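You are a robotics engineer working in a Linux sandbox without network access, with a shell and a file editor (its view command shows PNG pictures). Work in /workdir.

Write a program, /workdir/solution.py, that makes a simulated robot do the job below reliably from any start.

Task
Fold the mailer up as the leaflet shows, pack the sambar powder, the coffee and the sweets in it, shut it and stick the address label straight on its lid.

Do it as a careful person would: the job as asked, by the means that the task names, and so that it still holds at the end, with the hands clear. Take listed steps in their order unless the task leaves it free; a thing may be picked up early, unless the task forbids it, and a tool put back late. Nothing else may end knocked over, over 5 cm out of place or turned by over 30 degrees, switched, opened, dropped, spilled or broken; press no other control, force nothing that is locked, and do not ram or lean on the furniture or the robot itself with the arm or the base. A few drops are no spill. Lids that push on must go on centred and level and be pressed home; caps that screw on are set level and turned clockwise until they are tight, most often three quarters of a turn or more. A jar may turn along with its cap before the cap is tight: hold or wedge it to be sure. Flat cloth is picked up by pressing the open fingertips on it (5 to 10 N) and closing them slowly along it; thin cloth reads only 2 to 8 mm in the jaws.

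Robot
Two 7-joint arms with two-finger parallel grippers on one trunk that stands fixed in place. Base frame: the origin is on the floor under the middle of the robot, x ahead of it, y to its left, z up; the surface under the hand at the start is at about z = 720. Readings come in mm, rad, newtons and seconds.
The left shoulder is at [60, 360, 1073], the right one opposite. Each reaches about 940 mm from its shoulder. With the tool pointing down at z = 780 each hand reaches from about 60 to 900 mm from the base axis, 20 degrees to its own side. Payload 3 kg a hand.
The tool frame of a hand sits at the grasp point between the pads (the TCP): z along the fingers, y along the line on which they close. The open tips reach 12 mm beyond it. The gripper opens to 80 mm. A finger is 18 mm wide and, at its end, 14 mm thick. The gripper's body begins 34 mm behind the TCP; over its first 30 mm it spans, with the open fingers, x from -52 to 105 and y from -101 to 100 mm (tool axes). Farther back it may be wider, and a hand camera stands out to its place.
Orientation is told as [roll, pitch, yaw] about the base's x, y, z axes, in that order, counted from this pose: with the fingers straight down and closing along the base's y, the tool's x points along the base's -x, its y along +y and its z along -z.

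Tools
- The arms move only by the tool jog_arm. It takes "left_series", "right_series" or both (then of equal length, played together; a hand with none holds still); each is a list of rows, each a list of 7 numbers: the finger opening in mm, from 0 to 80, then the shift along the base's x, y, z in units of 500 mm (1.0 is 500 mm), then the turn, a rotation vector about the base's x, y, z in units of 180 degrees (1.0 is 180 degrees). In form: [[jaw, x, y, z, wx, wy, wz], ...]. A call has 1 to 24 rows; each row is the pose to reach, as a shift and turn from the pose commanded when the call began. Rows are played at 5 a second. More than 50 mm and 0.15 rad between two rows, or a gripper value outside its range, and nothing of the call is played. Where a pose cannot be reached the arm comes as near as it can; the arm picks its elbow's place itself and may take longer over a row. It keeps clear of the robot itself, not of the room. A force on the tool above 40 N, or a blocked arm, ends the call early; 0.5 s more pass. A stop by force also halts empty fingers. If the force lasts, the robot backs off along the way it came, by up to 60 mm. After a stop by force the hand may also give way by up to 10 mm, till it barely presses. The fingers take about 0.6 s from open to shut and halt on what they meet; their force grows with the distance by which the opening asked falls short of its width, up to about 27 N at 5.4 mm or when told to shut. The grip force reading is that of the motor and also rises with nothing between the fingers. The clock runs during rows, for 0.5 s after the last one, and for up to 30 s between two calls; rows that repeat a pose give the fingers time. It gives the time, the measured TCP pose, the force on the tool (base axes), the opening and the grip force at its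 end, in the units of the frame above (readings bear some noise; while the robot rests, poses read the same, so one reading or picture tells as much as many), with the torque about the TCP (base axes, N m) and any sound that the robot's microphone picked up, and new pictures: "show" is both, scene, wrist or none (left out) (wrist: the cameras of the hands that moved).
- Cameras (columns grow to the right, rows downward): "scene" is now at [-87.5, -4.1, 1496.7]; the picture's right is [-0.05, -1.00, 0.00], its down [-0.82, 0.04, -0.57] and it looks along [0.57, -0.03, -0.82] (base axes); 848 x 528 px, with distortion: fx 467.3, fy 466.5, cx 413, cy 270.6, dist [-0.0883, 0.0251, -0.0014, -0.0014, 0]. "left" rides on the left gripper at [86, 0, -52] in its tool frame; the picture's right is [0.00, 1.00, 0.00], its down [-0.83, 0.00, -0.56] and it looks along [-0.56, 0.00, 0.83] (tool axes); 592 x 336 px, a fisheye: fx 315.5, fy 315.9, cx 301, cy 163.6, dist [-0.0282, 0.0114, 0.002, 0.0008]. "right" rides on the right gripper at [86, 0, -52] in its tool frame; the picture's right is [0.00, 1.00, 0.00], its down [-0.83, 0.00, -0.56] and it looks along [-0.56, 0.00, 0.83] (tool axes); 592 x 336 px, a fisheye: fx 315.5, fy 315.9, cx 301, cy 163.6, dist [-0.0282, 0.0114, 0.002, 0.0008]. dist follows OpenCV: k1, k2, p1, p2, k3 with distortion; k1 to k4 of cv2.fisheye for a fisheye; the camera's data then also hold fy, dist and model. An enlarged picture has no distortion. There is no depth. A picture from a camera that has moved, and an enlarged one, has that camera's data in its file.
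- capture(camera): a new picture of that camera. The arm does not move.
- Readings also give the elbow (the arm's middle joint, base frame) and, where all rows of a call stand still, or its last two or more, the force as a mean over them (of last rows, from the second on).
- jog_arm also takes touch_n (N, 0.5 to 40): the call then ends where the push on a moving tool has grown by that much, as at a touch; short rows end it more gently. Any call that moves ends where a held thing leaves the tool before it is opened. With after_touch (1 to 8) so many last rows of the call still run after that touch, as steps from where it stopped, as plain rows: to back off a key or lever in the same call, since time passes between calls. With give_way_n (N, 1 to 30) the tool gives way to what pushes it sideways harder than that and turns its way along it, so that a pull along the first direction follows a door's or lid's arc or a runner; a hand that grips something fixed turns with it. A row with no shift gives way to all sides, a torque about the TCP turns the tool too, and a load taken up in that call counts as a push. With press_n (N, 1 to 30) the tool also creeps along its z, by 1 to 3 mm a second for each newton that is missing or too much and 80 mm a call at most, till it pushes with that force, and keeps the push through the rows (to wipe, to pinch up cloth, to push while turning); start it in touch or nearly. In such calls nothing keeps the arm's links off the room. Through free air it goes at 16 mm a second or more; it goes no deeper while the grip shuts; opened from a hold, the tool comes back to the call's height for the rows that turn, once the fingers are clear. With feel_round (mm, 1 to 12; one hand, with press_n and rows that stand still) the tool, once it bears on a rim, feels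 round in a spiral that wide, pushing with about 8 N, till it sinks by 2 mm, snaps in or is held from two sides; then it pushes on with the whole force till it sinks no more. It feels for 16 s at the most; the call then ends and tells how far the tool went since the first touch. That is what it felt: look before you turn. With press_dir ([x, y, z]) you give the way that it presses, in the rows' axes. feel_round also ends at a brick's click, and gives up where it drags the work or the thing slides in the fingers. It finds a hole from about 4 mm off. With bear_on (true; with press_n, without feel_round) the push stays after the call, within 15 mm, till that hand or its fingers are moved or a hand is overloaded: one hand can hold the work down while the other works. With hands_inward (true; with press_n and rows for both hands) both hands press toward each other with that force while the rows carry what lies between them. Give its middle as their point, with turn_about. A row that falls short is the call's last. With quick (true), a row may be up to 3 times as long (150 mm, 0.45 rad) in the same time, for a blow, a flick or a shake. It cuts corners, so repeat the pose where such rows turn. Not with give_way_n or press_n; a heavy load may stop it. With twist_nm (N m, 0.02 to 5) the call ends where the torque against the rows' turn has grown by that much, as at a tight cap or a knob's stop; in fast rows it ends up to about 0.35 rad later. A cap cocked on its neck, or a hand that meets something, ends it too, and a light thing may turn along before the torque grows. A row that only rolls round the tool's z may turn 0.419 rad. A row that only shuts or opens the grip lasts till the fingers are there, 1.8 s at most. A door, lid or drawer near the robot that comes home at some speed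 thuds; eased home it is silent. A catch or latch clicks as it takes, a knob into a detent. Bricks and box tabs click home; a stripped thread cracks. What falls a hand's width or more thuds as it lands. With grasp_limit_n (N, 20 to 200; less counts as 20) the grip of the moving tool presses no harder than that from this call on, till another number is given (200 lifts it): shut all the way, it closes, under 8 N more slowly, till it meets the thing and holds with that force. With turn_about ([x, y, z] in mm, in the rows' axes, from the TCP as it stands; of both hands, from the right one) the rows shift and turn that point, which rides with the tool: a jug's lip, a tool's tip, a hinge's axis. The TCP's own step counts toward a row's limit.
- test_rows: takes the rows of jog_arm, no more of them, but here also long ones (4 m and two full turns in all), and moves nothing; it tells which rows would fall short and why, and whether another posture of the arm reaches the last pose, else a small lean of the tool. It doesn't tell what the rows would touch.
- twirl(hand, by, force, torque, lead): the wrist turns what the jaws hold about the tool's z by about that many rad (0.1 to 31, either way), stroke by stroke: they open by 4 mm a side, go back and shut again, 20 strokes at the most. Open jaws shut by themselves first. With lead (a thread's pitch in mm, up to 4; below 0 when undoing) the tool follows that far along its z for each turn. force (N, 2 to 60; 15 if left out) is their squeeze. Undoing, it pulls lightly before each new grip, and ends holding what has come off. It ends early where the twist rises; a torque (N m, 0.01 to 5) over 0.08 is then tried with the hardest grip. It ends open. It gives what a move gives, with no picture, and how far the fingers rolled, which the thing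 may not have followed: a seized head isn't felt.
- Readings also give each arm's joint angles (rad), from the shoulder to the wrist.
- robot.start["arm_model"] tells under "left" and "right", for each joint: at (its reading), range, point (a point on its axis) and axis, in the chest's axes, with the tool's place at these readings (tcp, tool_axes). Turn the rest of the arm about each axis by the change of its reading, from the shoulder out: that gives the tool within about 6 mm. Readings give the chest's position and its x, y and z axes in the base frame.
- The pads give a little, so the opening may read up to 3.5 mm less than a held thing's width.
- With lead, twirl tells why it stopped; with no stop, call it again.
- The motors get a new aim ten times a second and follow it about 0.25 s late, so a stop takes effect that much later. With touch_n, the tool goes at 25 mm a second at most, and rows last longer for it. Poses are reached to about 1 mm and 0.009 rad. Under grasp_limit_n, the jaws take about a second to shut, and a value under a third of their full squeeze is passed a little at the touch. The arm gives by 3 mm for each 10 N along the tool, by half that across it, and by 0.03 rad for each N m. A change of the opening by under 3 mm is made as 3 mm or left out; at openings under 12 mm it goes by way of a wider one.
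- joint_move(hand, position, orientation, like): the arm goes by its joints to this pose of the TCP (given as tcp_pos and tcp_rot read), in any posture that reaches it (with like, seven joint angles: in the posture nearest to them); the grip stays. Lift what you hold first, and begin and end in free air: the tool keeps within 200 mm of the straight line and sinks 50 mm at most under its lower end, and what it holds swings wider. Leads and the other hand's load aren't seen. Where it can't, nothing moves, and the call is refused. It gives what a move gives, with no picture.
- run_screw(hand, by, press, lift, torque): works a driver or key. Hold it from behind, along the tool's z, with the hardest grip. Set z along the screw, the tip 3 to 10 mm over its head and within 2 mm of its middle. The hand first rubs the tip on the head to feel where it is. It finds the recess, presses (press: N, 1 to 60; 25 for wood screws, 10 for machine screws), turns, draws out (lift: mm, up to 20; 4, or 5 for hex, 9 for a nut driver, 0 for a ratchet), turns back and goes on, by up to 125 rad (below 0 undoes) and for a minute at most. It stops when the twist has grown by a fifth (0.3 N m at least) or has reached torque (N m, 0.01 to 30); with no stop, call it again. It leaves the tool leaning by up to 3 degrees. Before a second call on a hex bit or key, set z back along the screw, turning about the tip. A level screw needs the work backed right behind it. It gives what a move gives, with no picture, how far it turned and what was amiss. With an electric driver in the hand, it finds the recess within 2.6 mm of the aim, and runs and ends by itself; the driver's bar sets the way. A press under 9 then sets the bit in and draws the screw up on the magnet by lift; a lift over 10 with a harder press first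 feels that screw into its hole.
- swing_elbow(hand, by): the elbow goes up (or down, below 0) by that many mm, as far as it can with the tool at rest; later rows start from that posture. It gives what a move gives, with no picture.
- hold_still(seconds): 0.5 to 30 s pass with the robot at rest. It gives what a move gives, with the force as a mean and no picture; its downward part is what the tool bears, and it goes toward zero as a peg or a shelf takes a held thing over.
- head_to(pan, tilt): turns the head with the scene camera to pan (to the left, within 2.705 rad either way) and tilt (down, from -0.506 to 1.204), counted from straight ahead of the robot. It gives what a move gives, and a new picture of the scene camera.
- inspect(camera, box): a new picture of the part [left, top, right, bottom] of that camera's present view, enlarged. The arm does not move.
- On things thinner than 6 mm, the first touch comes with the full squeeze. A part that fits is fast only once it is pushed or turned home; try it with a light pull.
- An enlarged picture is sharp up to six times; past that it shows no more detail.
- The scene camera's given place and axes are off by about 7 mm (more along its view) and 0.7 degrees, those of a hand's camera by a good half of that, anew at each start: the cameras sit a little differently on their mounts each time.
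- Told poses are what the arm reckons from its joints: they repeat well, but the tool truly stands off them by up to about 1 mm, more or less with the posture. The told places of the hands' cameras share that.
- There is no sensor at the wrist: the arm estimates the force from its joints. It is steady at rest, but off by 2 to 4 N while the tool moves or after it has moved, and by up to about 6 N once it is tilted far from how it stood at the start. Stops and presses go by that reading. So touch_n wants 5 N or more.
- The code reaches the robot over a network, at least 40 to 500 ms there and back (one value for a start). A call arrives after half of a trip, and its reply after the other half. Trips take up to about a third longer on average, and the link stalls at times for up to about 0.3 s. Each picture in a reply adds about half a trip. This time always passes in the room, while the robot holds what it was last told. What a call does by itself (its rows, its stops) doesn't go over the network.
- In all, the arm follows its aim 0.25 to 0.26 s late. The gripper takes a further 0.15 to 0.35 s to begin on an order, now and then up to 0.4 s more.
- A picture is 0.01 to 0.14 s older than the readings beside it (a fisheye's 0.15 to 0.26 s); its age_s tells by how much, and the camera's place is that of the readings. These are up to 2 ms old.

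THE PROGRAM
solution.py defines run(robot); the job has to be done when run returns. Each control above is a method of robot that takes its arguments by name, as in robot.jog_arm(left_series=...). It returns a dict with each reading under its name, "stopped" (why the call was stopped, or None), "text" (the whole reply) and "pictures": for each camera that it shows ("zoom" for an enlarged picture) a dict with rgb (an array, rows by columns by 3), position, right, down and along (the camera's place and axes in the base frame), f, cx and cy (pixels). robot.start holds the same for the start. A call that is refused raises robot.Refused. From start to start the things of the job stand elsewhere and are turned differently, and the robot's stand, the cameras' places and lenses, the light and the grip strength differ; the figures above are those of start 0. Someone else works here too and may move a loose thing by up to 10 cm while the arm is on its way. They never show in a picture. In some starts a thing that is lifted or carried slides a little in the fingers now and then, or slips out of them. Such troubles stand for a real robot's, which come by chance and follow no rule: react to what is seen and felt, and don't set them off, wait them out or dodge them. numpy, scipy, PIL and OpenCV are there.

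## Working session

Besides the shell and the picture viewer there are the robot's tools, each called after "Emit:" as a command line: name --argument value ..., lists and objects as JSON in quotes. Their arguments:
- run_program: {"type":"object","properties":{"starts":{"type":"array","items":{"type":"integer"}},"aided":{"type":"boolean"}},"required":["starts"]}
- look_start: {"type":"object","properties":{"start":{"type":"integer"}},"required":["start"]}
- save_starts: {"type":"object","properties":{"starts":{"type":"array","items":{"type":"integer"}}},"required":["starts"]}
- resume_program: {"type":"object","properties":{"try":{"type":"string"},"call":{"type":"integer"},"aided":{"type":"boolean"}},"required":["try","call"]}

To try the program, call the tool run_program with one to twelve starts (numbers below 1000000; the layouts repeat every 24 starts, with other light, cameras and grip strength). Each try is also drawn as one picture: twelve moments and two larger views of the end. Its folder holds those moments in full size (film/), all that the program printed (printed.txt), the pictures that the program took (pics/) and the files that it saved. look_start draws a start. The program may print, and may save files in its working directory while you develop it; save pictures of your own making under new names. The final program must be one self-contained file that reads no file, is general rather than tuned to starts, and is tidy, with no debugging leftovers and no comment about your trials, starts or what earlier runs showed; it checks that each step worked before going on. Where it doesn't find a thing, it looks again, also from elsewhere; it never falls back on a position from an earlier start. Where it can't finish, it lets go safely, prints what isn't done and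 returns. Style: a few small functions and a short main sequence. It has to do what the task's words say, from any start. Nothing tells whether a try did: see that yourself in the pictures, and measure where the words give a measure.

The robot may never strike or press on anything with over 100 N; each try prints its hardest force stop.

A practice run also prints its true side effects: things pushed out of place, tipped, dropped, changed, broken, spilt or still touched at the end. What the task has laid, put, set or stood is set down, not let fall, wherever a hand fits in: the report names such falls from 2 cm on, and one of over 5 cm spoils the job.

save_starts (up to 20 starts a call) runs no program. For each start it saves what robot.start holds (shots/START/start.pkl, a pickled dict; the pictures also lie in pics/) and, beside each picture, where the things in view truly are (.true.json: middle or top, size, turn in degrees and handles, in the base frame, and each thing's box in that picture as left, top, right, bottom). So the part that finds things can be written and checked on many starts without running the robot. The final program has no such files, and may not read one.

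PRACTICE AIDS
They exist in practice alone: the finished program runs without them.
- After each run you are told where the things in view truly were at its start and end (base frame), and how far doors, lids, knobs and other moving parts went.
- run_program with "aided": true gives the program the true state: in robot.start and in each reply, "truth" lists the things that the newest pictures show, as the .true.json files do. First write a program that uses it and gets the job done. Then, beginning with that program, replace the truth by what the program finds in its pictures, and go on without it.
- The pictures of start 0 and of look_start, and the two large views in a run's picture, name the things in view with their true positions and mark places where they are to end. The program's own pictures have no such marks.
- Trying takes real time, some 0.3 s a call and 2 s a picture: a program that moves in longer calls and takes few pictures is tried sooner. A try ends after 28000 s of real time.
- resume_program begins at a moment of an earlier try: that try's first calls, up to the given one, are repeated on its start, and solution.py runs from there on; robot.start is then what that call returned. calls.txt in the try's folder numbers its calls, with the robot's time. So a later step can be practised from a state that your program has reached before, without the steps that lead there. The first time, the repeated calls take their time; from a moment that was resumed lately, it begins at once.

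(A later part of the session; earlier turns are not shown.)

```bash
cd /workdir && ls && wc -l p*.py && cat p0_core.py
```

```text
chk.py
dev.py
ed.py
fake.py
foot.py
jq.py
k1.py
k2.py
k3.py
k4.py
kin.py
lab.py
lg
lib0.py
log.txt
m1.py
m2.py
m3.py
m4.py
m5.py
mk.py
mv.py
old
p0_core.py
p1_model.py
p2_vision.py
p3_steps.py
p4_pack.py
p5_label.py
p6_plan.py
p7_main.py
pics
q1.py
q2.py
q3.py
q4.py
q5.py
q6.py
q7.py
runs
shots
solution.py
start0
t1.py
t2.py
t3.py
t4.py
tools.py
top.py
tr.py
v
vis.py
  183 p0_core.py
   80 p1_model.py
  202 p2_vision.py
  208 p3_steps.py
   84 p4_pack.py
   31 p5_label.py
   59 p6_plan.py
  182 p7_main.py
 1029 total
"""Fold a mailer, pack three cartons in it, shut it and stick the address label on its lid.

Lengths are in mm and angles in degrees. The mailer's frame has its origin on the table under the
middle of the base, u to the right, v toward the lid and z up.
"""
from collections import namedtuple
from contextlib import suppress

import cv2
import numpy as np
from numpy.lib.stride_tricks import sliding_window_view
from scipy import ndimage, optimize
from scipy.spatial.transform import Rotation

TABLE = 720.0
X, Y, Z = np.eye(3)
SIDE = {'right': 1, 'left': -1}
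OTHER = {'right': 'left', 'left': 'right'}


class Trouble(Exception):
    """A step did not come out as it should."""


# ---------------------------------------------------------------- poses and motion

DOWN = np.diag([-1.0, 1.0, -1.0])                                # tool axes at zero roll, pitch and yaw
UPRIGHT = np.array([[0.0, -1, 0], [-1, 0, 0], [0, 0, -1]])       # jaws close along u, camera toward -v
TIP, THICK = 12.4, 13.5                                          # a fingertip's reach and thickness
FAST, BRISK, SLOW, CREEP = 45.0, 15.0, 5.0, 1.5                  # mm a row
ELBOW_UP = [0.3, 0.0, 0.0, 2.6, 0.5, 0.6, 0.0]                    # joint angles in rad
ELBOW_ASIDE = [-0.9, 0.2, 1.2, 2.6, 0.0, 0.6, 0.3]
ELBOW_OUT = [-1.3, 0.6, 1.5, 2.5, -0.7, 0.8, 0.6]

Way = namedtuple('Way', 'p R jaw step')


def rot(axis, angle):
    return Rotation.from_rotvec(np.radians(angle) * np.asarray(axis, float)).as_matrix()


def arc(angle):
    return np.array([np.cos(np.radians(angle)), np.sin(np.radians(angle))])


def attitude(yaw=0.0, to_u=0.0, to_v=0.0):
    """The upright hand, turned by yaw and then leaning toward +u and +v."""
    return rot(X, -to_v) @ rot(Y, to_u) @ rot(Z, yaw) @ UPRIGHT


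def foremost(R, way, jaw=0.0):
    """The point of the fingertips, in tool axes, that lies farthest along a direction."""
    corners = np.array([[x, y * (jaw / 2 + THICK), TIP] for x in (-9, 9) for y in (-1, 1)])
    reach = corners @ R.T @ np.asarray(way, float)
    return corners[reach > reach.max() - 0.01].mean(0)


def between(keys, step):
    """Rows of numbers that lead from key row to key row, changing by no more than step."""
    keys = np.array(keys, float)
    rows = [keys[0]]
    for a, b in zip(keys, keys[1:]):
        rows += list(np.linspace(a, b, int(np.ceil(np.abs(b - a).max() / step)) + 1)[1:])
    return rows


class Frame:
    """A level frame on the table. With side -1 it is mirrored, so that one plan serves both hands."""

    def __init__(self, x, y, yaw, side=1):
        self.pose, self.side = np.array([x, y, yaw], float), side
        self.origin = np.array([x, y, TABLE])
        self.axes = rot(Z, yaw) @ np.diag([side, 1.0, 1.0])

    def of(self, hand):
        return Frame(*self.pose, SIDE[hand])

    def moved(self, u, v, turn=0.0):
        return Frame(*self.world((u, v, 0))[:2], self.pose[2] + turn)

    def near(self, other, within):
        """A degree of turn counts as 2 mm."""
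        return np.abs((self.pose - other.pose) * (1, 1, 2)).max() <= within

    def world(self, points):
        return self.origin + np.asarray(points, float) @ self.axes.T

    def local(self, points):
        return (np.asarray(points, float) - self.origin) @ self.axes

    def way(self, point, R, jaw=0.0, step=FAST, tool=(0, 0, TIP)):
        """The waypoint that puts a point of the tool on a point of this frame."""
        return Way(self.world(np.asarray(point, float) - R @ np.asarray(tool, float)),
                   self.axes @ R @ np.diag([1.0, self.side, 1.0]), jaw, step)


HOME = Frame(470, 0, -90)


def swing_twist(hand, way):
    """An orientation as a lean and a twist, the twist counted within the wrist's range."""
    along = way.R[:, 2]
    lean = Rotation.align_vectors([along], [-Z])[0]
    flat = lean.inv().as_matrix() @ way.R @ DOWN
    wrist = way.p - 207 * along
    middle = np.arctan2(wrist[1] + 360 * SIDE[hand], wrist[0] - 60) + SIDE[hand] * np.pi / 4
    twist = (np.arctan2(flat[1, 0], flat[0, 0]) - middle + np.pi) % (2 * np.pi) - np.pi + middle
    return np.r_[lean.as_rotvec(), twist]


def rows_between(hand, a, b):
    """Poses from waypoint a to b, close enough together for jog_arm."""
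    first, last = swing_twist(hand, a), swing_twist(hand, b)
    count = max(1, int(np.ceil(np.linalg.norm(b.p - a.p) / b.step - 1e-6)))
    while True:
        parts = np.linspace(0, 1, count + 1)
        angles = first + np.outer(parts, last - first)
        turns = Rotation.from_rotvec(angles[:, :3]) * Rotation.from_rotvec(np.outer(angles[:, 3], Z))
        if (turns[1:] * turns[:-1].inv()).magnitude().max() < 0.147:
            return [Way(a.p + f * (b.p - a.p), R @ DOWN, a.jaw + f * (b.jaw - a.jaw), b.step)
                    for f, R in zip(parts[1:], turns.as_matrix()[1:])]
        count += 1


class Arms:
    """Plays waypoints and keeps what each hand was last told and what the robot last replied."""

    def __init__(self, robot):
        self.robot, self.reply, self.heard = robot, robot.start, ''
        self.at = {hand: self.measured(hand, self.gap(hand)) for hand in SIDE}

    def gap(self, hand):
        return float(self.reply[hand + '_finger_gap'])

    def force(self, hand):
        return np.array(self.reply[hand + '_force'], float)

    def measured(self, hand, jaw):
        R = Rotation.from_euler('xyz', self.reply[hand + '_tcp_rot']).as_matrix() @ DOWN
        return Way(np.array(self.reply[hand + '_tcp_pos'], float), R, jaw, FAST)

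    def jaws(self, hand, *openings):
        return [self.at[hand]._replace(jaw=jaw) for jaw in openings]

    def raised(self, hand, by, step=FAST):
        return self.at[hand]._replace(p=self.at[hand].p + by * Z, step=step)

    def wait(self, seconds):
        self.reply = self.robot.hold_still(seconds=seconds)

    def unwind(self, hand, way, posture):
        """Goes to a waypoint in free air and brings the arm as near to a posture as it can be there."""
        self.move(hand, [way])
        self.reply = self.robot.joint_move(hand=hand, position=way.p.tolist(), like=posture,
                                           orientation=Rotation.from_matrix(way.R @ DOWN).as_euler('xyz').tolist())

    def move(self, hand, ways, **options):
        self.move_both({hand: ways}, **options)

    def move_both(self, plans, **options):
        rows = {hand: [row for a, b in zip([self.at[hand]] + ways, ways) for row in rows_between(hand, a, b)]
                for hand, ways in plans.items()}
        count, done = max(map(len, rows.values())), 0
        rows = {hand: r + r[-1:] * (count - len(r)) for hand, r in rows.items()}
        while done < count:
            done += self.play({hand: r[done:done + 24] for hand, r in rows.items()}, options)

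    def play(self, rows, options):
        """One call of jog_arm; gives the number of rows that are dealt with."""
        series = {hand + '_series': [
            [float(np.clip(w.jaw, 0, 80)), *map(float, (w.p - self.at[hand].p) / 500),
             *map(float, Rotation.from_matrix(w.R @ self.at[hand].R.T).as_rotvec() / np.pi)] for w in ways]
            for hand, ways in rows.items()}
        self.reply = self.robot.jog_arm(**series, **options)
        stopped, text = self.reply['stopped'], self.reply['text']
        self.heard += text
        if not stopped and 'out of reach' not in text:
            self.at.update({hand: ways[-1] for hand, ways in rows.items()})
            return 24
        self.at.update({hand: self.measured(hand, self.gap(hand)) for hand in rows})
        if stopped and 'left the tool' in stopped:
            return int(stopped.split('row')[1].split()[0])
        raise Trouble(stopped or 'a pose is out of reach')
```

```bash
cd /workdir && cat p3_steps.py
```

```text
# ---------------------------------------------------------------- holding and moving the mailer

def hover(F, u=230, v=-30, z=170):
    return F.way((u, v, z), attitude(0, 22, 12))


def pressing(F, u, v, R, jaw, depth):
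    """Waypoints that set the fingertips down on the flat card and press."""
    tool = foremost(R, -Z, jaw)
    return [F.way((u, v, z), R, jaw, step, tool) for z, step in ((130, FAST), (30, 25), (7, 8), (3 - depth, CREEP))]


def lift_off(arms, hand, by=110):
    return [arms.raised(hand, 12, 4), arms.raised(hand, by)]


def carried(way, start, goal):
    """Waypoints that take a hand along while the mailer's frame goes from start to goal."""
    point, R = start.local(way.p), start.axes.T @ way.R
    scale = np.array([1, 1, 4])
    return [Frame(*pose / scale).way(point, R, way.jaw, tool=(0, 0, 0))
            for pose in between([start.pose * scale, goal.pose * scale], 12)]


def drag(arms, M, goal):
    """Slides the flat blank under the fingertips of both hands."""
    arms.move_both({hand: pressing(M.of(hand), 125, 0, attitude(25 * SIDE[hand], 0, 20), 0, 4) for hand in SIDE})
    arms.move_both({hand: carried(arms.at[hand], M, goal) for hand in SIDE})
    arms.move_both({hand: lift_off(arms, hand) for hand in SIDE})


def hold_front(arms, M, hand, u=55, lean=15):
    """Pinches the front wall upright and bears on it a little."""
    F, R = M.of(hand), attitude(90, lean)
    arms.move(hand, [F.way((190, -70, 150), R, 50), F.way((u + lean, -70, 140), R, 50), F.way((u + lean, -60, 85), R, 50, 25), F.way((u, -57, 39), R, 50, BRISK)]
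              + [F.way((u, -54.5, 39), R, jaw) for jaw in (30, 15, 0, 0)] + [F.way((u, -54.5, 36), R, 0, CREEP)])
    if not 1.5 < arms.gap(hand) < 5:
        raise Trouble('the front wall is not in the jaws')


def carry(arms, hand, M, goal):
    """Slides the mailer by its pinched front wall."""
    arms.move(hand, [arms.raised(hand, 3, CREEP)])
    arms.move(hand, carried(arms.at[hand], M, goal))
    arms.move(hand, [arms.raised(hand, -3, CREEP)])


def let_go(arms, M, hand):
    F = M.of(hand)
    arms.move(hand, arms.jaws(hand, 45, 45))
    arms.move(hand, [arms.raised(hand, 110, 25), F.way((190, -70, 150), attitude(90, 10)), hover(F)])


def tipping(F, way, angles):
    """Waypoints that tip the held mailer onto the flap on the holder's side."""
    pivot = F.world((165, 0, 0))
    turns = [rot(F.axes[:, 1], F.side * angle) for angle in angles]
    return [Way(pivot + R @ (way.p - pivot) + min(angle, 4) * Z, R @ way.R, 0, FAST) for R, angle in zip(turns, angles)]


# ---------------------------------------------------------------- folding

def pry_front(arms, M):
    """Lifts the front wall by the friction of a fingertip's corner on its edge."""
    F, R = M.of('right'), attitude(-25, 0, 2)
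    tool = foremost(R, Y)

    def at(angle, reach, z, step):
        c, s = arc(angle)
        return F.way((40, -54 + min(3, angle / 10) - reach * c - 1.8 * s, 1.5 + z + reach * s - 1.8 * c), R, 0, step, tool)

    arms.move('right', [at(0, 76, 90, FAST), at(0, 76, 25, 25), at(0, 76, 6, 8), at(0, 74, 1.5, CREEP), at(0, 62.5, 1.5, CREEP),
                        at(0, 62.5, -1.2, CREEP), at(0, 62.5, -1.2, CREEP)])
    arms.move('right', [at(a, np.interp(a, [20, 50], [62.5, 64]), 0, SLOW) for a in [1, 2, *range(4, 68, 3)]])
    arms.move('right', [at(67, 76, 0, 4), at(67, 95, 0, BRISK), at(15, 100, 0, FAST)])


def crease_front(arms, M):
    F = M.of('right')

    def at(angle, reach, step=BRISK):
        c, s = arc(angle)
        R = attitude(0, 0, -np.interp(angle, [90, 135], [20, 28]))
        return F.way((50, -54 - reach * c - 1.5 * s, 1.5 + reach * s - 1.5 * c), R, 0, step, (-9, 0, TIP))

    arms.move('right', [at(10, 92), at(10, 72)] + [at(*key) for key in between([(10, 72), (40, 50), (60, 50)], 5)]
              + [at(a, 50) for a in (70, 80, 90, 100, 110, 120, 128, 133, 136, 138, 140)])
    arms.wait(8)
    arms.move('right', [at(a, 50) for a in range(123, 50, -12)] + [at(55, 120, FAST), hover(F)])


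def behind_back(angle, reach, u):
    """A point on the outside of the back wall or of the lid in line with it."""
    c, s = arc(angle)
    return np.array([u, 54 + reach * c + 1.5 * s, 1.5 + reach * s - 1.5 * c])


def fork(M, angle, reach, u, follow, swing, lean, step=FAST):
    """The open right hand round the side of the tuck flap, one finger behind it."""
    return M.way(behind_back(angle, reach, u), rot(X, follow) @ rot(Z, swing) @ attitude(0, lean), 80, step, (0, -40, TIP))


def lift_back(arms, M):
    """Tips the held blank to get a finger under the tuck flap, and lifts lid and back wall off the table by it."""
    L, grip = M.of('left'), arms.at['left']
    arms.move_both({'left': tipping(L, grip, range(3, 16, 3)), 'right': [fork(M, 40, 230, 190, 0, 0, 30)]})
    arms.move('right', [fork(M, 20, 210, 165, 0, 0, 55), fork(M, 9, 202, 140, 0, 0, 55, 20), fork(M, 9, 202, 54, 0, 0, 55, BRISK)])
    arms.move('left', tipping(L, grip, (12, 9, 6, 4, 2, 1)))
    arms.move('left', arms.jaws('left', 45, 45))
    arms.move('left', [arms.raised('left', 70, 25)] + pressing(L, 40, -20, attitude(0, 15, 8), 40, 7))
    keys = [(9, 202, 54, 0, 0, 55), (15, 204, 54, 8, 8, 64), (40, 210, 53, 36, 32, 78), (65, 211, 50, 62, 50, 88), (75, 211, 50, 70, 52, 90)]
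    arms.move('right', [fork(M, *key) for key in between(keys, 7)])
    arms.wait(1)
    arms.move('right', [fork(M, *key) for key in between([keys[-1], (38, 211, 50, 36, 36, 80)], 8)])
    arms.move('left', lift_off(arms, 'left'))


def swing_back(arms, M):
    keys = [(38, 211, 50, 36, 36, 80), (65, 211, 45, 62, 58, 88), (85, 211, 40, 80, 72, 90), (120, 208, 35, 80, 75, 90)]
    arms.move('right', [fork(M, *key) for key in between(keys, 7)])
    arms.wait(3)
    arms.move('right', [fork(M, a, 210, 35, 80, 75, 90) for a in range(112, 50, -8)] + [fork(M, 56, 265, 35, 70, 75, 90, 25)])


def crease_back(arms, M):
    F = M.of('right')

    def at(angle, reach, lean, step=FAST):
        return F.way(behind_back(angle, reach, 25), attitude(90, 12, lean), 0, step, (0, THICK, TIP))

    arms.move('right', arms.jaws('right', 40, 0) + [at(55, 255, 12), at(49, 218, 14, 20)] + [at(a, 206, min(a / 3, 35)) for a in range(55, 128, 8)]
              + [at(130, 85, 35, 20), at(134, 64, 32, 10), at(148, 64, 26, 2.5)])
    arms.wait(10)
    arms.move('right', [at(134, 64, 32, 10), at(130, 85, 35, 20)] + [at(a, 206, min(a / 3, 35), 30) for a in range(124, 70, -8)]
              + [at(76, 270, 12), F.way((230, 60, 290), attitude(90)), F.way((280, 0, 250), attitude(90))])


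def push_back_ear(arms, M, hand):
    F = M.of(hand)

    def at(angle, reach, z, turn, out, behind, jaw, step=BRISK):
        c, s = arc(angle)
        return F.way((90 + reach * c + 1.5 * s, 57 - reach * s + 1.5 * c, z), rot(Z, -turn) @ attitude(90, out, behind),
                     jaw, step, (-9, -jaw / 2, TIP))

    keys = [(-20, 38, 35, -12, 36, -3, 80), (0, 36, 35, -8, 37, 0, 78), (25, 36, 38, 25, 37, 7, 60), (50, 37, 40, 43, 34, 15, 58),
            (65, 36, 41, 58, 31, 15, 55), (90, 30, 41, 78, 26, 15, 50), (100, 29, 41, 82, 24, 14, 48),
            (120, 31, 41, 86, 24, 12, 46), (140, 35, 41, 88, 24, 12, 44), (158, 42, 41, 88, 24, 12, 44)]
    arms.move(hand, [at(-10, 120, 130, -12, 30, -3, 80, FAST), at(-16, 62, 58, -12, 36, -3, 80, 25)] + [at(*key) for key in between(keys, 10)])
    arms.wait(4)
    arms.move(hand, [at(a, r, 41, 88, 20, 12, 44) for a, r in ((140, 38), (120, 35), (95, 32), (70, 35))] + [at(70, 55, 100, 90, 10, 12, 44, 25), hover(F)])


def push_front_ear(arms, M, hand):
    F = M.of(hand)

    def at(u, v, z=30, step=BRISK):
        return F.way((u, v, z), attitude(0, 12), 0, step)

    arms.move(hand, [at(138, -94, 100, FAST), at(138, -94), at(138, -48), at(126, -18), at(98, -14), at(68, -24, step=8)])
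    arms.wait(4)
    arms.move(hand, [at(98, -18), at(122, -20), at(126, -20, 105, 25), hover(F)])


def square_back(arms, M, hand):
    """Pushes the back wall upright, so that its ear lies low enough for the wall to roll over it."""
    F = M.of(hand)

    def at(angle, reach, step=20):
        return F.way(behind_back(angle, reach, 45), attitude(0, 10, 12), 0, step, (9, 0, TIP))

    arms.move(hand, [F.way((230, 20, 280), UPRIGHT), at(69, 265, FAST), at(68, 208), at(97, 208, 10)])
    arms.wait(3)
    arms.move(hand, [at(78, 208, 8), at(78, 265), F.way((230, 20, 280), UPRIGHT), hover(F)])


def raise_side(arms, M, hand):
    F, holder = M.of(hand), OTHER[hand]

    def under(angle, reach, lean, jaw, step=20):
        c, s = arc(angle)
        return F.way((93 + reach * c + 1.5 * s, -14, 1.5 + reach * s - 1.5 * c), attitude(0, lean), jaw, step, (0, -jaw / 2, TIP))

    grip = arms.at[holder]
    arms.move_both({holder: tipping(M.of(holder), grip, (2, 4, 6, 8)), hand: [under(35, 195, 20, 70, FAST)]})
    arms.move(hand, [under(8, 160, 28, 70), under(9.5, 135, 28, 70, 8), under(13, 133, 28, 70, 8)])
    arms.move_both({holder: tipping(M.of(holder), grip, (6, 4, 2, 1, 0)), hand: [under(20, 130, 25, 70, 4)]})
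    keys = [(20, 130, 25, 70), (50, 122, 15, 60), (75, 118, 8, 45), (94, 118, 0, 45)]
    arms.move(hand, [under(*key) for key in between(keys, 7)])
    arms.wait(3)
    arms.move(hand, [under(a, 122, 8, 60) for a in range(85, 34, -10)] + [under(38, 175, 10, 60), F.way((215, -14, 150), attitude(0, 25))])


def roll_side(arms, M, hand):
    F = M.of(hand)

    def at(u, z, lean, jaw, step=10):
        return F.way((u, -12, z), attitude(0, lean), jaw, step, (0, jaw / 2, TIP))

    arms.move(hand, [at(215, 92, 25, 0, 20), at(182, 92, 25, 0), at(145, 108, 18, 0), at(110, 112, 8, 20), at(86, 106, 0, 60), at(68, 90, 0, 70)])
    arms.move(hand, [at(62, 70, 0, 70, SLOW), at(62, 52, 0, 60, SLOW)]
              + [at(*key) for key in between([(62, 52, 0, 60), (62, 48, 0, 36), (68, 36, 0, 29), (72, 28, 0, 25)], 4)])
    arms.move(hand, [at(79, 28, 0, 16)] + [at(88.5, 28, 0, 0)] * 4)
    arms.move(hand, [at(89.5, 21, 0, 0, CREEP)] + [at(89.5 - lean / 6, 21, lean, 0) for lean in (-2, -4, -6, -7)])
    arms.move(hand, arms.jaws(hand, 13, 13, 13) + [at(83, 21, 0, 13)])
    arms.move(hand, arms.jaws(hand, 40, 40) + [at(69.5, 34, 0, 40, 4), at(69.5, 110, 0, 40, 25), hover(F)])
```

```bash
cd /workdir && cat p4_pack.py p5_label.py p6_plan.py p7_main.py
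```

```text
# ---------------------------------------------------------------- packing and shutting

def move_carton(arms, ways):
    arms.move('left', ways)
    if not 38 < arms.gap('left') < 47:
        raise Trouble('the carton is not in the jaws')


def over_carton(C, z, jaw=72, step=FAST):
    return C.way((0, 0, z), attitude(0, 0, -5), jaw, step)


def pick(arms, C, top):
    """Takes a carton by the upper part of its long sides."""
    arms.move('left', [over_carton(C, top + 13, step=25), over_carton(C, top - 9, step=8)])
    arms.move('left', arms.jaws('left', 52, 0), grasp_limit_n=20)
    move_carton(arms, [arms.raised('left', 30, 8)])
    move_carton(arms, [over_carton(C, 105, 0, 20)])


def put(arms, M, u):
    """Sets the carton in the box. The hand is wider than the box, so it leans away from the near wall."""
    R, z = rot(Y, -17 * np.sign(u)) @ attitude(0, 0, -5), 19 if u else 29
    move_carton(arms, [over_carton(M.moved(-280, -30), 110, 0, 25), M.way((u, -25, 110), R, 0, 25), M.way((u, 1, 95), R, 0, BRISK)])
    move_carton(arms, [M.way((0.9 * u, 1, z + 14), R, 0, BRISK), M.way((u, 1, z), R, 0, 3)])
    arms.move('left', arms.jaws('left', 48, 48))
    arms.move('left', [M.way((0.95 * u, 1, z + 22), R, 48, 4), M.way((0.9 * u, -5, 120), R, 48, 25)], grasp_limit_n=200)


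def fold_wing(arms, M, hand):
    """Pushes the wing round with one finger and squeezes it against the lid, which the other finger backs."""
    F = M.of(hand)

    def at(u, v, jaw=36, z=130, step=10):
        return F.way((u, v, z), attitude(-90, 75), jaw, step, (0, -jaw / 2, TIP))

    arms.move(hand, [F.way((260, 20, 200), attitude(-90, 40), 36), at(175, 82, z=150, step=FAST), at(122, 82, step=20),
                     at(122, 45), at(108, 29), at(90, 26), at(49, 26)])
    arms.move(hand, [at(49, 56.5 - jaw, jaw) for jaw in (30, 24, 19, 16, 16)])
    arms.wait(6)
    arms.move(hand, [at(49, 33, 24), at(49, 26), at(110, 26), at(170, 10, z=160, step=FAST), hover(F, 270)])


def on_lid(shut, along, deep):
    """A point so far along the lid and so far inside it, with the lid swung forward from upright by shut."""
    c, s = arc(shut)
    return np.array([0, 55 - along * s - deep * c, 69.8 + along * c - deep * s])


def on_tuck(shut, fold, reach, outside=0.0):
    c, s = arc(fold)
    return on_lid(shut, 104.5 + reach * c + outside * s, reach * s - outside * c)


def crease_tuck(arms, M):
    def at(fold, shut, u=56, jaw=0, step=BRISK):
        return M.way(on_tuck(shut, fold, 31) + u * X, rot(X, fold + shut) @ attitude(-90, 80), jaw, step)

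    arms.move('right', [M.way((260, 20, 230), attitude(-90, 40), 50), at(0, 1, 120, 50, FAST)] + [at(0, 1, jaw=jaw) for jaw in (50, 25, 0, 0)])
    arms.move('right', [at(*key) for key in between([(0, 1), (15, 7), (68, 9)], 5)])
    arms.wait(5)
    arms.move('right', [at(*key) for key in between([(68, 9), (36, 2)], 6)] + [at(36, 2, jaw=25)] * 2 + [at(36, 2, 130, 25)])


def shut_lid(arms, M):
    def cage(shut, fold, jaw=None, step=BRISK):
        rear, front = on_lid(shut, 46, -1.5), on_tuck(shut, 111, 42, 1.5)
        lean = np.degrees(np.arctan2(front[2] - rear[2], rear[1] - front[1]))
        jaw = jaw or np.linalg.norm(front - rear)
        return M.way(on_tuck(shut, fold, 42, 1.5), attitude(90, 0, lean), jaw, step, (0, jaw / 2, TIP))

    def push(shut, along, lean, above=0.0, step=SLOW):
        return M.way(on_lid(shut, along, -1.5 - above), attitude(90, 0, lean), 80, step, (0, -40, TIP))

    first = cage(2, 25, 80)
    arms.move('right', [M.way((220, 40, 280), attitude(0, 30), 80), first._replace(p=first.p + 120 * Z), first] + [cage(*key, 80) for key in between([(2, 25), (4, 70), (8, 111)], 6)])
    arms.move('right', [cage(8, 111, jaw) for jaw in (74, 68, 63, None, None)])
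    for a, b in ((8, 24), (24, 44), (44, 52), (52, 64)):
        arms.move('right', [cage(shut, 111) for shut in range(a, b + 1, 2)])
    arms.move('right', [push(64, 46, 0), push(64, 46, 0)] + [push(shut, 46, 8) for shut in range(66, 91, 3)])
    arms.wait(8)
    arms.move('right', [push(90, 46, 8, 15, 2), push(90, 46, 8, 100, 25), hover(M)])


# ---------------------------------------------------------------- the label

def label_grip(F, u, v, z, jaw=0, step=SLOW, slope=45):
    """The right hand from the side, its jaws sloping up toward the front; the point is the lower pad's top corner."""
    return F.way((u, v, z), rot(X, 90 - slope) @ attitude(-90, 70), jaw, step, (9, -jaw / 2, TIP))


def peel_label(arms, A):
    """Lifts the label's free end with one finger, shuts the other on it and peels it off the feeder."""
    arms.move('right', [label_grip(A, 60, -32, 200, 60, FAST), label_grip(A, 52, -32, 66, 60, 25), label_grip(A, 11, -32, 66, 60, 8),
                        label_grip(A, 11, -30, 90, 60, 3)])
    arms.move('right', [label_grip(A, 11, -30, 90, jaw) for jaw in (52, 44, 36, 28, 20, 13, 6, 0, 0, 0)])
    arms.move('right', [label_grip(A, 11, -27, 112, step=3), label_grip(A, 11, -14, 134, step=3), label_grip(A, 11, 0, 190, step=8)])


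def dab(A, u, v):
    """Waypoints that press the label down with the left fingertips."""
    R = attitude(-90, -20)
    return [A.way((u, v, z), R, 0, step, foremost(R, -Z)) for z, step in ((76, BRISK), (67, CREEP), (67, CREEP), (67, CREEP), (76, SLOW))]


def stick_label(arms, A):
    arms.move('right', [label_grip(A, 11, -6, 190, step=25), label_grip(A, 11, -6, 140, step=10)])
    arms.move('right', [label_grip(A, 11, v, z, 0, 3, slope) for v, z, slope in ((-6, 130, 45), (-15, 118, 52), (-14, 110, 66), (-12, 106, 76))])
    arms.move('left', [A.way((-60, 28, 130), attitude(-90, -20))] + dab(A, -10, 28)[:-1])
    arms.move('right', [label_grip(A, 11, -12, 106, 13, SLOW, 76)] * 2 + [label_grip(A, 11, -62, 100, 60, 3, 76)])
    arms.move('right', [label_grip(A, 160, -65, 160, 50, 25, 76)])
    arms.move('left', dab(A, -10, 28)[-1:] + [way for v in (28, 12, -4, -20, -30) for way in dab(A, 0, v)])
    arms.move('left', [arms.raised('left', 60, 20), hover(A.of('left'))])


# ---------------------------------------------------------------- finding room on the table

MAP = Frame(550, 0, -90), 0, (750, 400), 5
AREAS = {                                                        # rectangles in the mailer's frame: u from, to, v from, to
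    'base': [(-90, 90, -60, 60)], 'left': [(-240, -100, -60, 60)], 'right': [(100, 240, -60, 60)],
    'flat': [(-140, 140, -100, 200), (-80, 80, 210, 290)],
    'at the back': [(100, 300, 210, 310), (0, 200, 330, 330)], 'at the left': [(-320, -200, -60, 60)],
    'at the right': [(160, 360, -120, 120), (160, 240, 140, 140)], 'all round': [(-220, 200, -100, 100)]}


def survey(arms, eyes):
    """Finds the blank, and learns from several views of it how the cameras sit and where the table is free."""
    everywhere = HOME, eyes.folds, (204, 402), range(-180, 180, 4)
    middle = HOME.moved(-0.6 * search_mailer(eyes.scene, *everywhere).pose[1], 0)
    arms.move_both({hand: [middle.of(hand).way((280, 0, 260), attitude(40), 80)] for hand in SIDE})
    arms.unwind('right', arms.at['right'], ELBOW_OUT)
    eyes.scene = eyes.view('scene')
    eyes.M = search_mailer(eyes.scene, *everywhere)
    views, middle = eyes.views(), Frame(*eyes.M.moved(0, 50).pose[:2], -90)
    for point, yaw in (((130, 40, 120), 115), ((190, -40, 170), 80), ((150, -10, 130), -10)):
        arms.move_both({hand: [middle.of(hand).way(point, attitude(yaw), 80)] for hand in SIDE})
        views += [eyes.view(hand) for hand in SIDE]
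    eyes.M = fit_mailer(views, eyes.M, eyes.folds, reaches=(25, 14))[0]
    eyes.M = fit_mailer(views, eyes.M, eyes.folds, cameras=eyes.cameras.values())[0]
    if min(clearness([view], eyes.M, eyes.folds).mean() for view in views) < 0.45:
        raise Trouble('the views of the blank do not agree')
    eyes.room = room_on_table(views + [eyes.scene], eyes.M)


def room_on_table(views, M):
    """A map of how far each spot is from anything but bare table and the blank."""
    spots = level_grid(*MAP)
    free = np.isfinite(cast(M, panel_poses({}), views[0].eye, spots)[0])
    for view in views:
        wood = np.float32((np.abs(view.colours) < (0.35, 0.7, 0.22)).all(2))
        steep = np.linalg.norm(spots - view.eye, axis=2) < 2 * (view.eye[2] - TABLE)
        free |= (view.from_above(wood, *MAP) > 0.9) & steep
    free = ndimage.median_filter(free, 5)
    return np.float32(ndimage.distance_transform_edt(free) - ndimage.distance_transform_edt(~free)) * MAP[3]


def crowding(room, poses, areas, margin):
    """For each pose of the mailer, by how much things reach into the margin round some rectangles of its frame."""
    spots = np.concatenate([(np.arange(u0, u1 + 1, 20)[:, None] + 1j * np.arange(v0, v1 + 1, 20)).ravel()
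                            for name in areas for u0, u1, v0, v1 in AREAS[name]])
    spots = (poses[:, :2] @ [1, 1j])[:, None] + spots * np.exp(1j * np.radians(poses[:, 2:]))
    cells = (MAP[0].local(np.dstack([spots.real, spots.imag, spots.real]))[..., :2] + MAP[2]) / MAP[3]
    return np.linalg.norm(np.clip(margin - sample(room, cells), 0, None) * (spots.real > 310), axis=1)


def best_place(eyes, mailer, hands):
    """The pose near HOME that leaves room for the mailer and the hands, and that the mailer can be slid to."""
    now = eyes.M.pose
    poses = np.vstack([now, np.mgrid[410:521:10, -250:251:10, -115:-64:5].reshape(3, -1).T])
    cost = crowding(eyes.room, poses, mailer + hands, 25) + np.sum(((poses - HOME.pose) / (20, 50, 4)) ** 2, 1)
    cost += sum(crowding(eyes.room, now + part * (poses - now), mailer, 10) for part in (0.2, 0.4, 0.6, 0.8)) / 2
    return Frame(*poses[np.argmin(cost + 3 * (poses != now).any(1))])


# ---------------------------------------------------------------- the stages; each can be begun anew

def begin(arms, eyes, *doubtful, left=ELBOW_UP):
    """Brings both hands beside the mailer, with the wrists out of each other's way, and looks at it."""
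    for hand, posture in (('left', left), ('right', ELBOW_OUT)):
        arms.unwind(hand, hover(eyes.M.of(hand)), posture)
    return eyes.look(*doubtful)


def hold(arms, eyes, hand, *where):
    hold_front(arms, eyes.M, hand, *where)
    return eyes.expect('front', 90, 15)


def place_blank(arms, eyes):
    M = eyes.look()
    goal = best_place(eyes, ['base', 'left', 'right', 'flat'], ['at the back'])
    if not goal.near(M, 1):
        drag(arms, M, goal)
        eyes.M = goal
    arms.move_both({hand: [hover(goal.of(hand))] for hand in SIDE})
    if not eyes.look().near(goal, 15):
        raise Trouble('the blank has not followed the hands')


def place_box(arms, eyes, holder, mailer, hands):
    goal = best_place(eyes, mailer, hands)
    if not goal.near(eyes.M, 1):
        carry(arms, holder, eyes.M, goal)
        eyes.M = goal
        eyes.expect('front', 90, 15)


def fold_front(arms, eyes):
    M = begin(arms, eyes, 'front')
    arms.move('left', pressing(M.of('left'), -15, 30, rot(Z, -26.5) @ attitude(0, 0, 35), 60, 7))
    if eyes.folds['front'] < 20:
        pry_front(arms, eyes.expect('front', 0, 20))
        eyes.expect('front', 32, 13)
    crease_front(arms, eyes.M)
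    arms.move('left', lift_off(arms, 'left') + [hover(M.of('left'))])
    eyes.expect('front', 80, 12)


def fold_back(arms, eyes):
    M = begin(arms, eyes, 'back')
    flat = eyes.folds['back'] < 45
    if flat:
        M = hold(arms, eyes, 'left', 30, 5)
        lift_back(arms, M)
    arms.move('left', pressing(M.of('left'), 196, 0, attitude(90, 10), 70, 9))
    if flat:
        swing_back(arms, M)
        M = eyes.expect('back', 60, 15)
    crease_back(arms, M)
    arms.move_both({'left': lift_off(arms, 'left') + [hover(M.of('left'))], 'right': [hover(M)]})
    eyes.expect('back', 85, 10)


def fold_side(arms, eyes, hand):
    """Turns the two ears in and rolls the side wall over them, till its tabs click into the base."""
    parts = back_ear, front_ear, outer, top, _ = [f'{hand} {part}' for part in ('back ear', 'front ear', 'outer', 'top', 'inner')]
    begin(arms, eyes, back_ear, front_ear, outer, top, left=ELBOW_ASIDE)
    hold(arms, eyes, OTHER[hand])
    place_box(arms, eyes, OTHER[hand], ['base'] + [side for side in SIDE if eyes.folds[side + ' inner'] < 80], ['at the ' + hand])
    for ear, push in ((back_ear, push_back_ear), (front_ear, push_front_ear)):
        if eyes.folds[ear] < 65:
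            push(arms, eyes.M, hand)
            eyes.expect(ear, 85, 20)
    if eyes.folds['back'] < 85:
        square_back(arms, eyes.M, hand)
        eyes.expect('back', 87, 8)
    if eyes.folds[outer] < 25:
        raise_side(arms, eyes.M, hand)
        eyes.expect(outer, 48, 20)
    arms.heard = ''
    roll_side(arms, eyes.M, hand)
    if 'click' not in arms.heard:
        raise Trouble('the tabs have not clicked home')
    eyes.folds.update(dict.fromkeys(parts, 90.0))
    eyes.expect(outer, 90, 12)
    eyes.loose -= set(parts)
    if hand == 'right':
        place_box(arms, eyes, 'left', ['base'], ['all round'])
    let_go(arms, eyes.M, OTHER[hand])


def seek(arms, eyes, hand, patch, heights):
    """Finds a thing on the hand's side of the table, and again from close above. Gives its frame and height."""
    for u, v in ((380, -130), (220, -160), (470, -30)):
        arms.move(hand, [HOME.of(hand).way((u, v, 260), UPRIGHT, 80)])
        found, score = find_patch(eyes.view(hand), patch, HOME.moved(SIDE[hand] * u, v + 160), heights[0], 300)
        for _ in range(3):
            if score < 0.5:
                break
            aim = found
            arms.move(hand, [over_carton(aim, 260), over_carton(aim, heights[0] + 80)])
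            view = eyes.view(hand)
            found, score, top = max(((*find_patch(view, patch, aim, z, 130), z) for z in heights), key=lambda match: match[1])
            if score > 0.5 and found.near(aim, 20):
                return found, top
    raise Trouble('it is nowhere to be seen')


def pack(arms, eyes, name, u):
    M = begin(arms, eyes)
    arms.move('right', [hover(M, 330)])
    C, top = seek(arms, eyes, 'left', CARTONS[name], (27, 18))
    pick(arms, C, top)
    put(arms, M, u)
    score = find_patch(eyes.view('left'), CARTONS[name], M.moved(u, 0), 21, 20, 20)[1]
    arms.move('left', [M.way((0.9 * u, -40, 150), UPRIGHT), hover(M.of('left'))])
    if score < 0.3:
        raise Trouble('the carton does not lie in its place')


def fold_in_wing(arms, eyes, hand):
    begin(arms, eyes, hand + ' wing')
    M = hold(arms, eyes, OTHER[hand], 22, 5)
    fold_wing(arms, M, hand)
    let_go(arms, M, OTHER[hand])
    eyes.expect(hand + ' wing', 95, 12)


def fold_tuck(arms, eyes):
    M = begin(arms, eyes, 'lid', 'tuck')
    if eyes.folds['tuck'] < 20:
        crease_tuck(arms, M)
        eyes.expect('tuck', 35, 15)


def shut(arms, eyes):
    M = begin(arms, eyes, 'lid', 'tuck')
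    shut_lid(arms, M)
    eyes.folds['tuck'] = 90
    eyes.expect('lid', 90, 5)


def label(arms, eyes):
    M = begin(arms, eyes)
    A, _ = seek(arms, eyes, 'right', ON_FEEDER, (75,))
    peel_label(arms, A)
    goal = M.moved(20, -3)
    arms.move('right', [label_grip(goal, 11, -6, 200, step=25)])
    arms.move('left', [M.way((-150, 0, 150), attitude(-90, -15), 80)])
    for slope in (45, 70, 90):
        arms.move('right', [label_grip(goal, 11, -6, 200, slope=slope)])
        eyes.zoom(goal.world((0, 0, 150)), 50), eyes.view('left'), eyes.view('right')
    stick_label(arms, goal)
    eyes.zoom(goal.world((0, 0, 70)), 50)


STAGES = [('find the blank', survey), ('make room round it', place_blank),
          ('fold the front wall', fold_front), ('fold the back wall', fold_back),
          ('fold the left side', fold_side, 'left'), ('fold the right side', fold_side, 'right'),
          *[(f'pack the {name}', pack, name, u) for name, u in zip(CARTONS, (46, -46, 0))],
          *[(f'fold the {hand} wing', fold_in_wing, hand) for hand in SIDE],
          ('fold the tuck flap', fold_tuck), ('shut the lid', shut), ('stick the label on', label)]


def retreat(arms, eyes):
    """Lets go of the card and draws each hand back along its fingers, up and to its own side."""
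    for hand in sorted(SIDE, key=lambda each: 1 < arms.gap(each) < 5):
        with suppress(Trouble, arms.robot.Refused):
            if 1 < arms.gap(hand) < 30:
                arms.move(hand, arms.jaws(hand, 45, 45), grasp_limit_n=200)
            way, F = arms.at[hand], eyes.M.of(hand)
            arms.move(hand, [way._replace(p=way.p - 70 * way.R[:, 2], step=BRISK)])
            arms.move(hand, [arms.raised(hand, TABLE + 290 - arms.at[hand].p[2]), hover(F, z=280), hover(F)])


def attempt(arms, eyes, name, stage, *details):
    for _ in range(4):
        try:
            stage(arms, eyes, *details)
            return True
        except (Trouble, arms.robot.Refused) as trouble:
            print(f'Could not {name}: {trouble}')
            retreat(arms, eyes)
    return False
```

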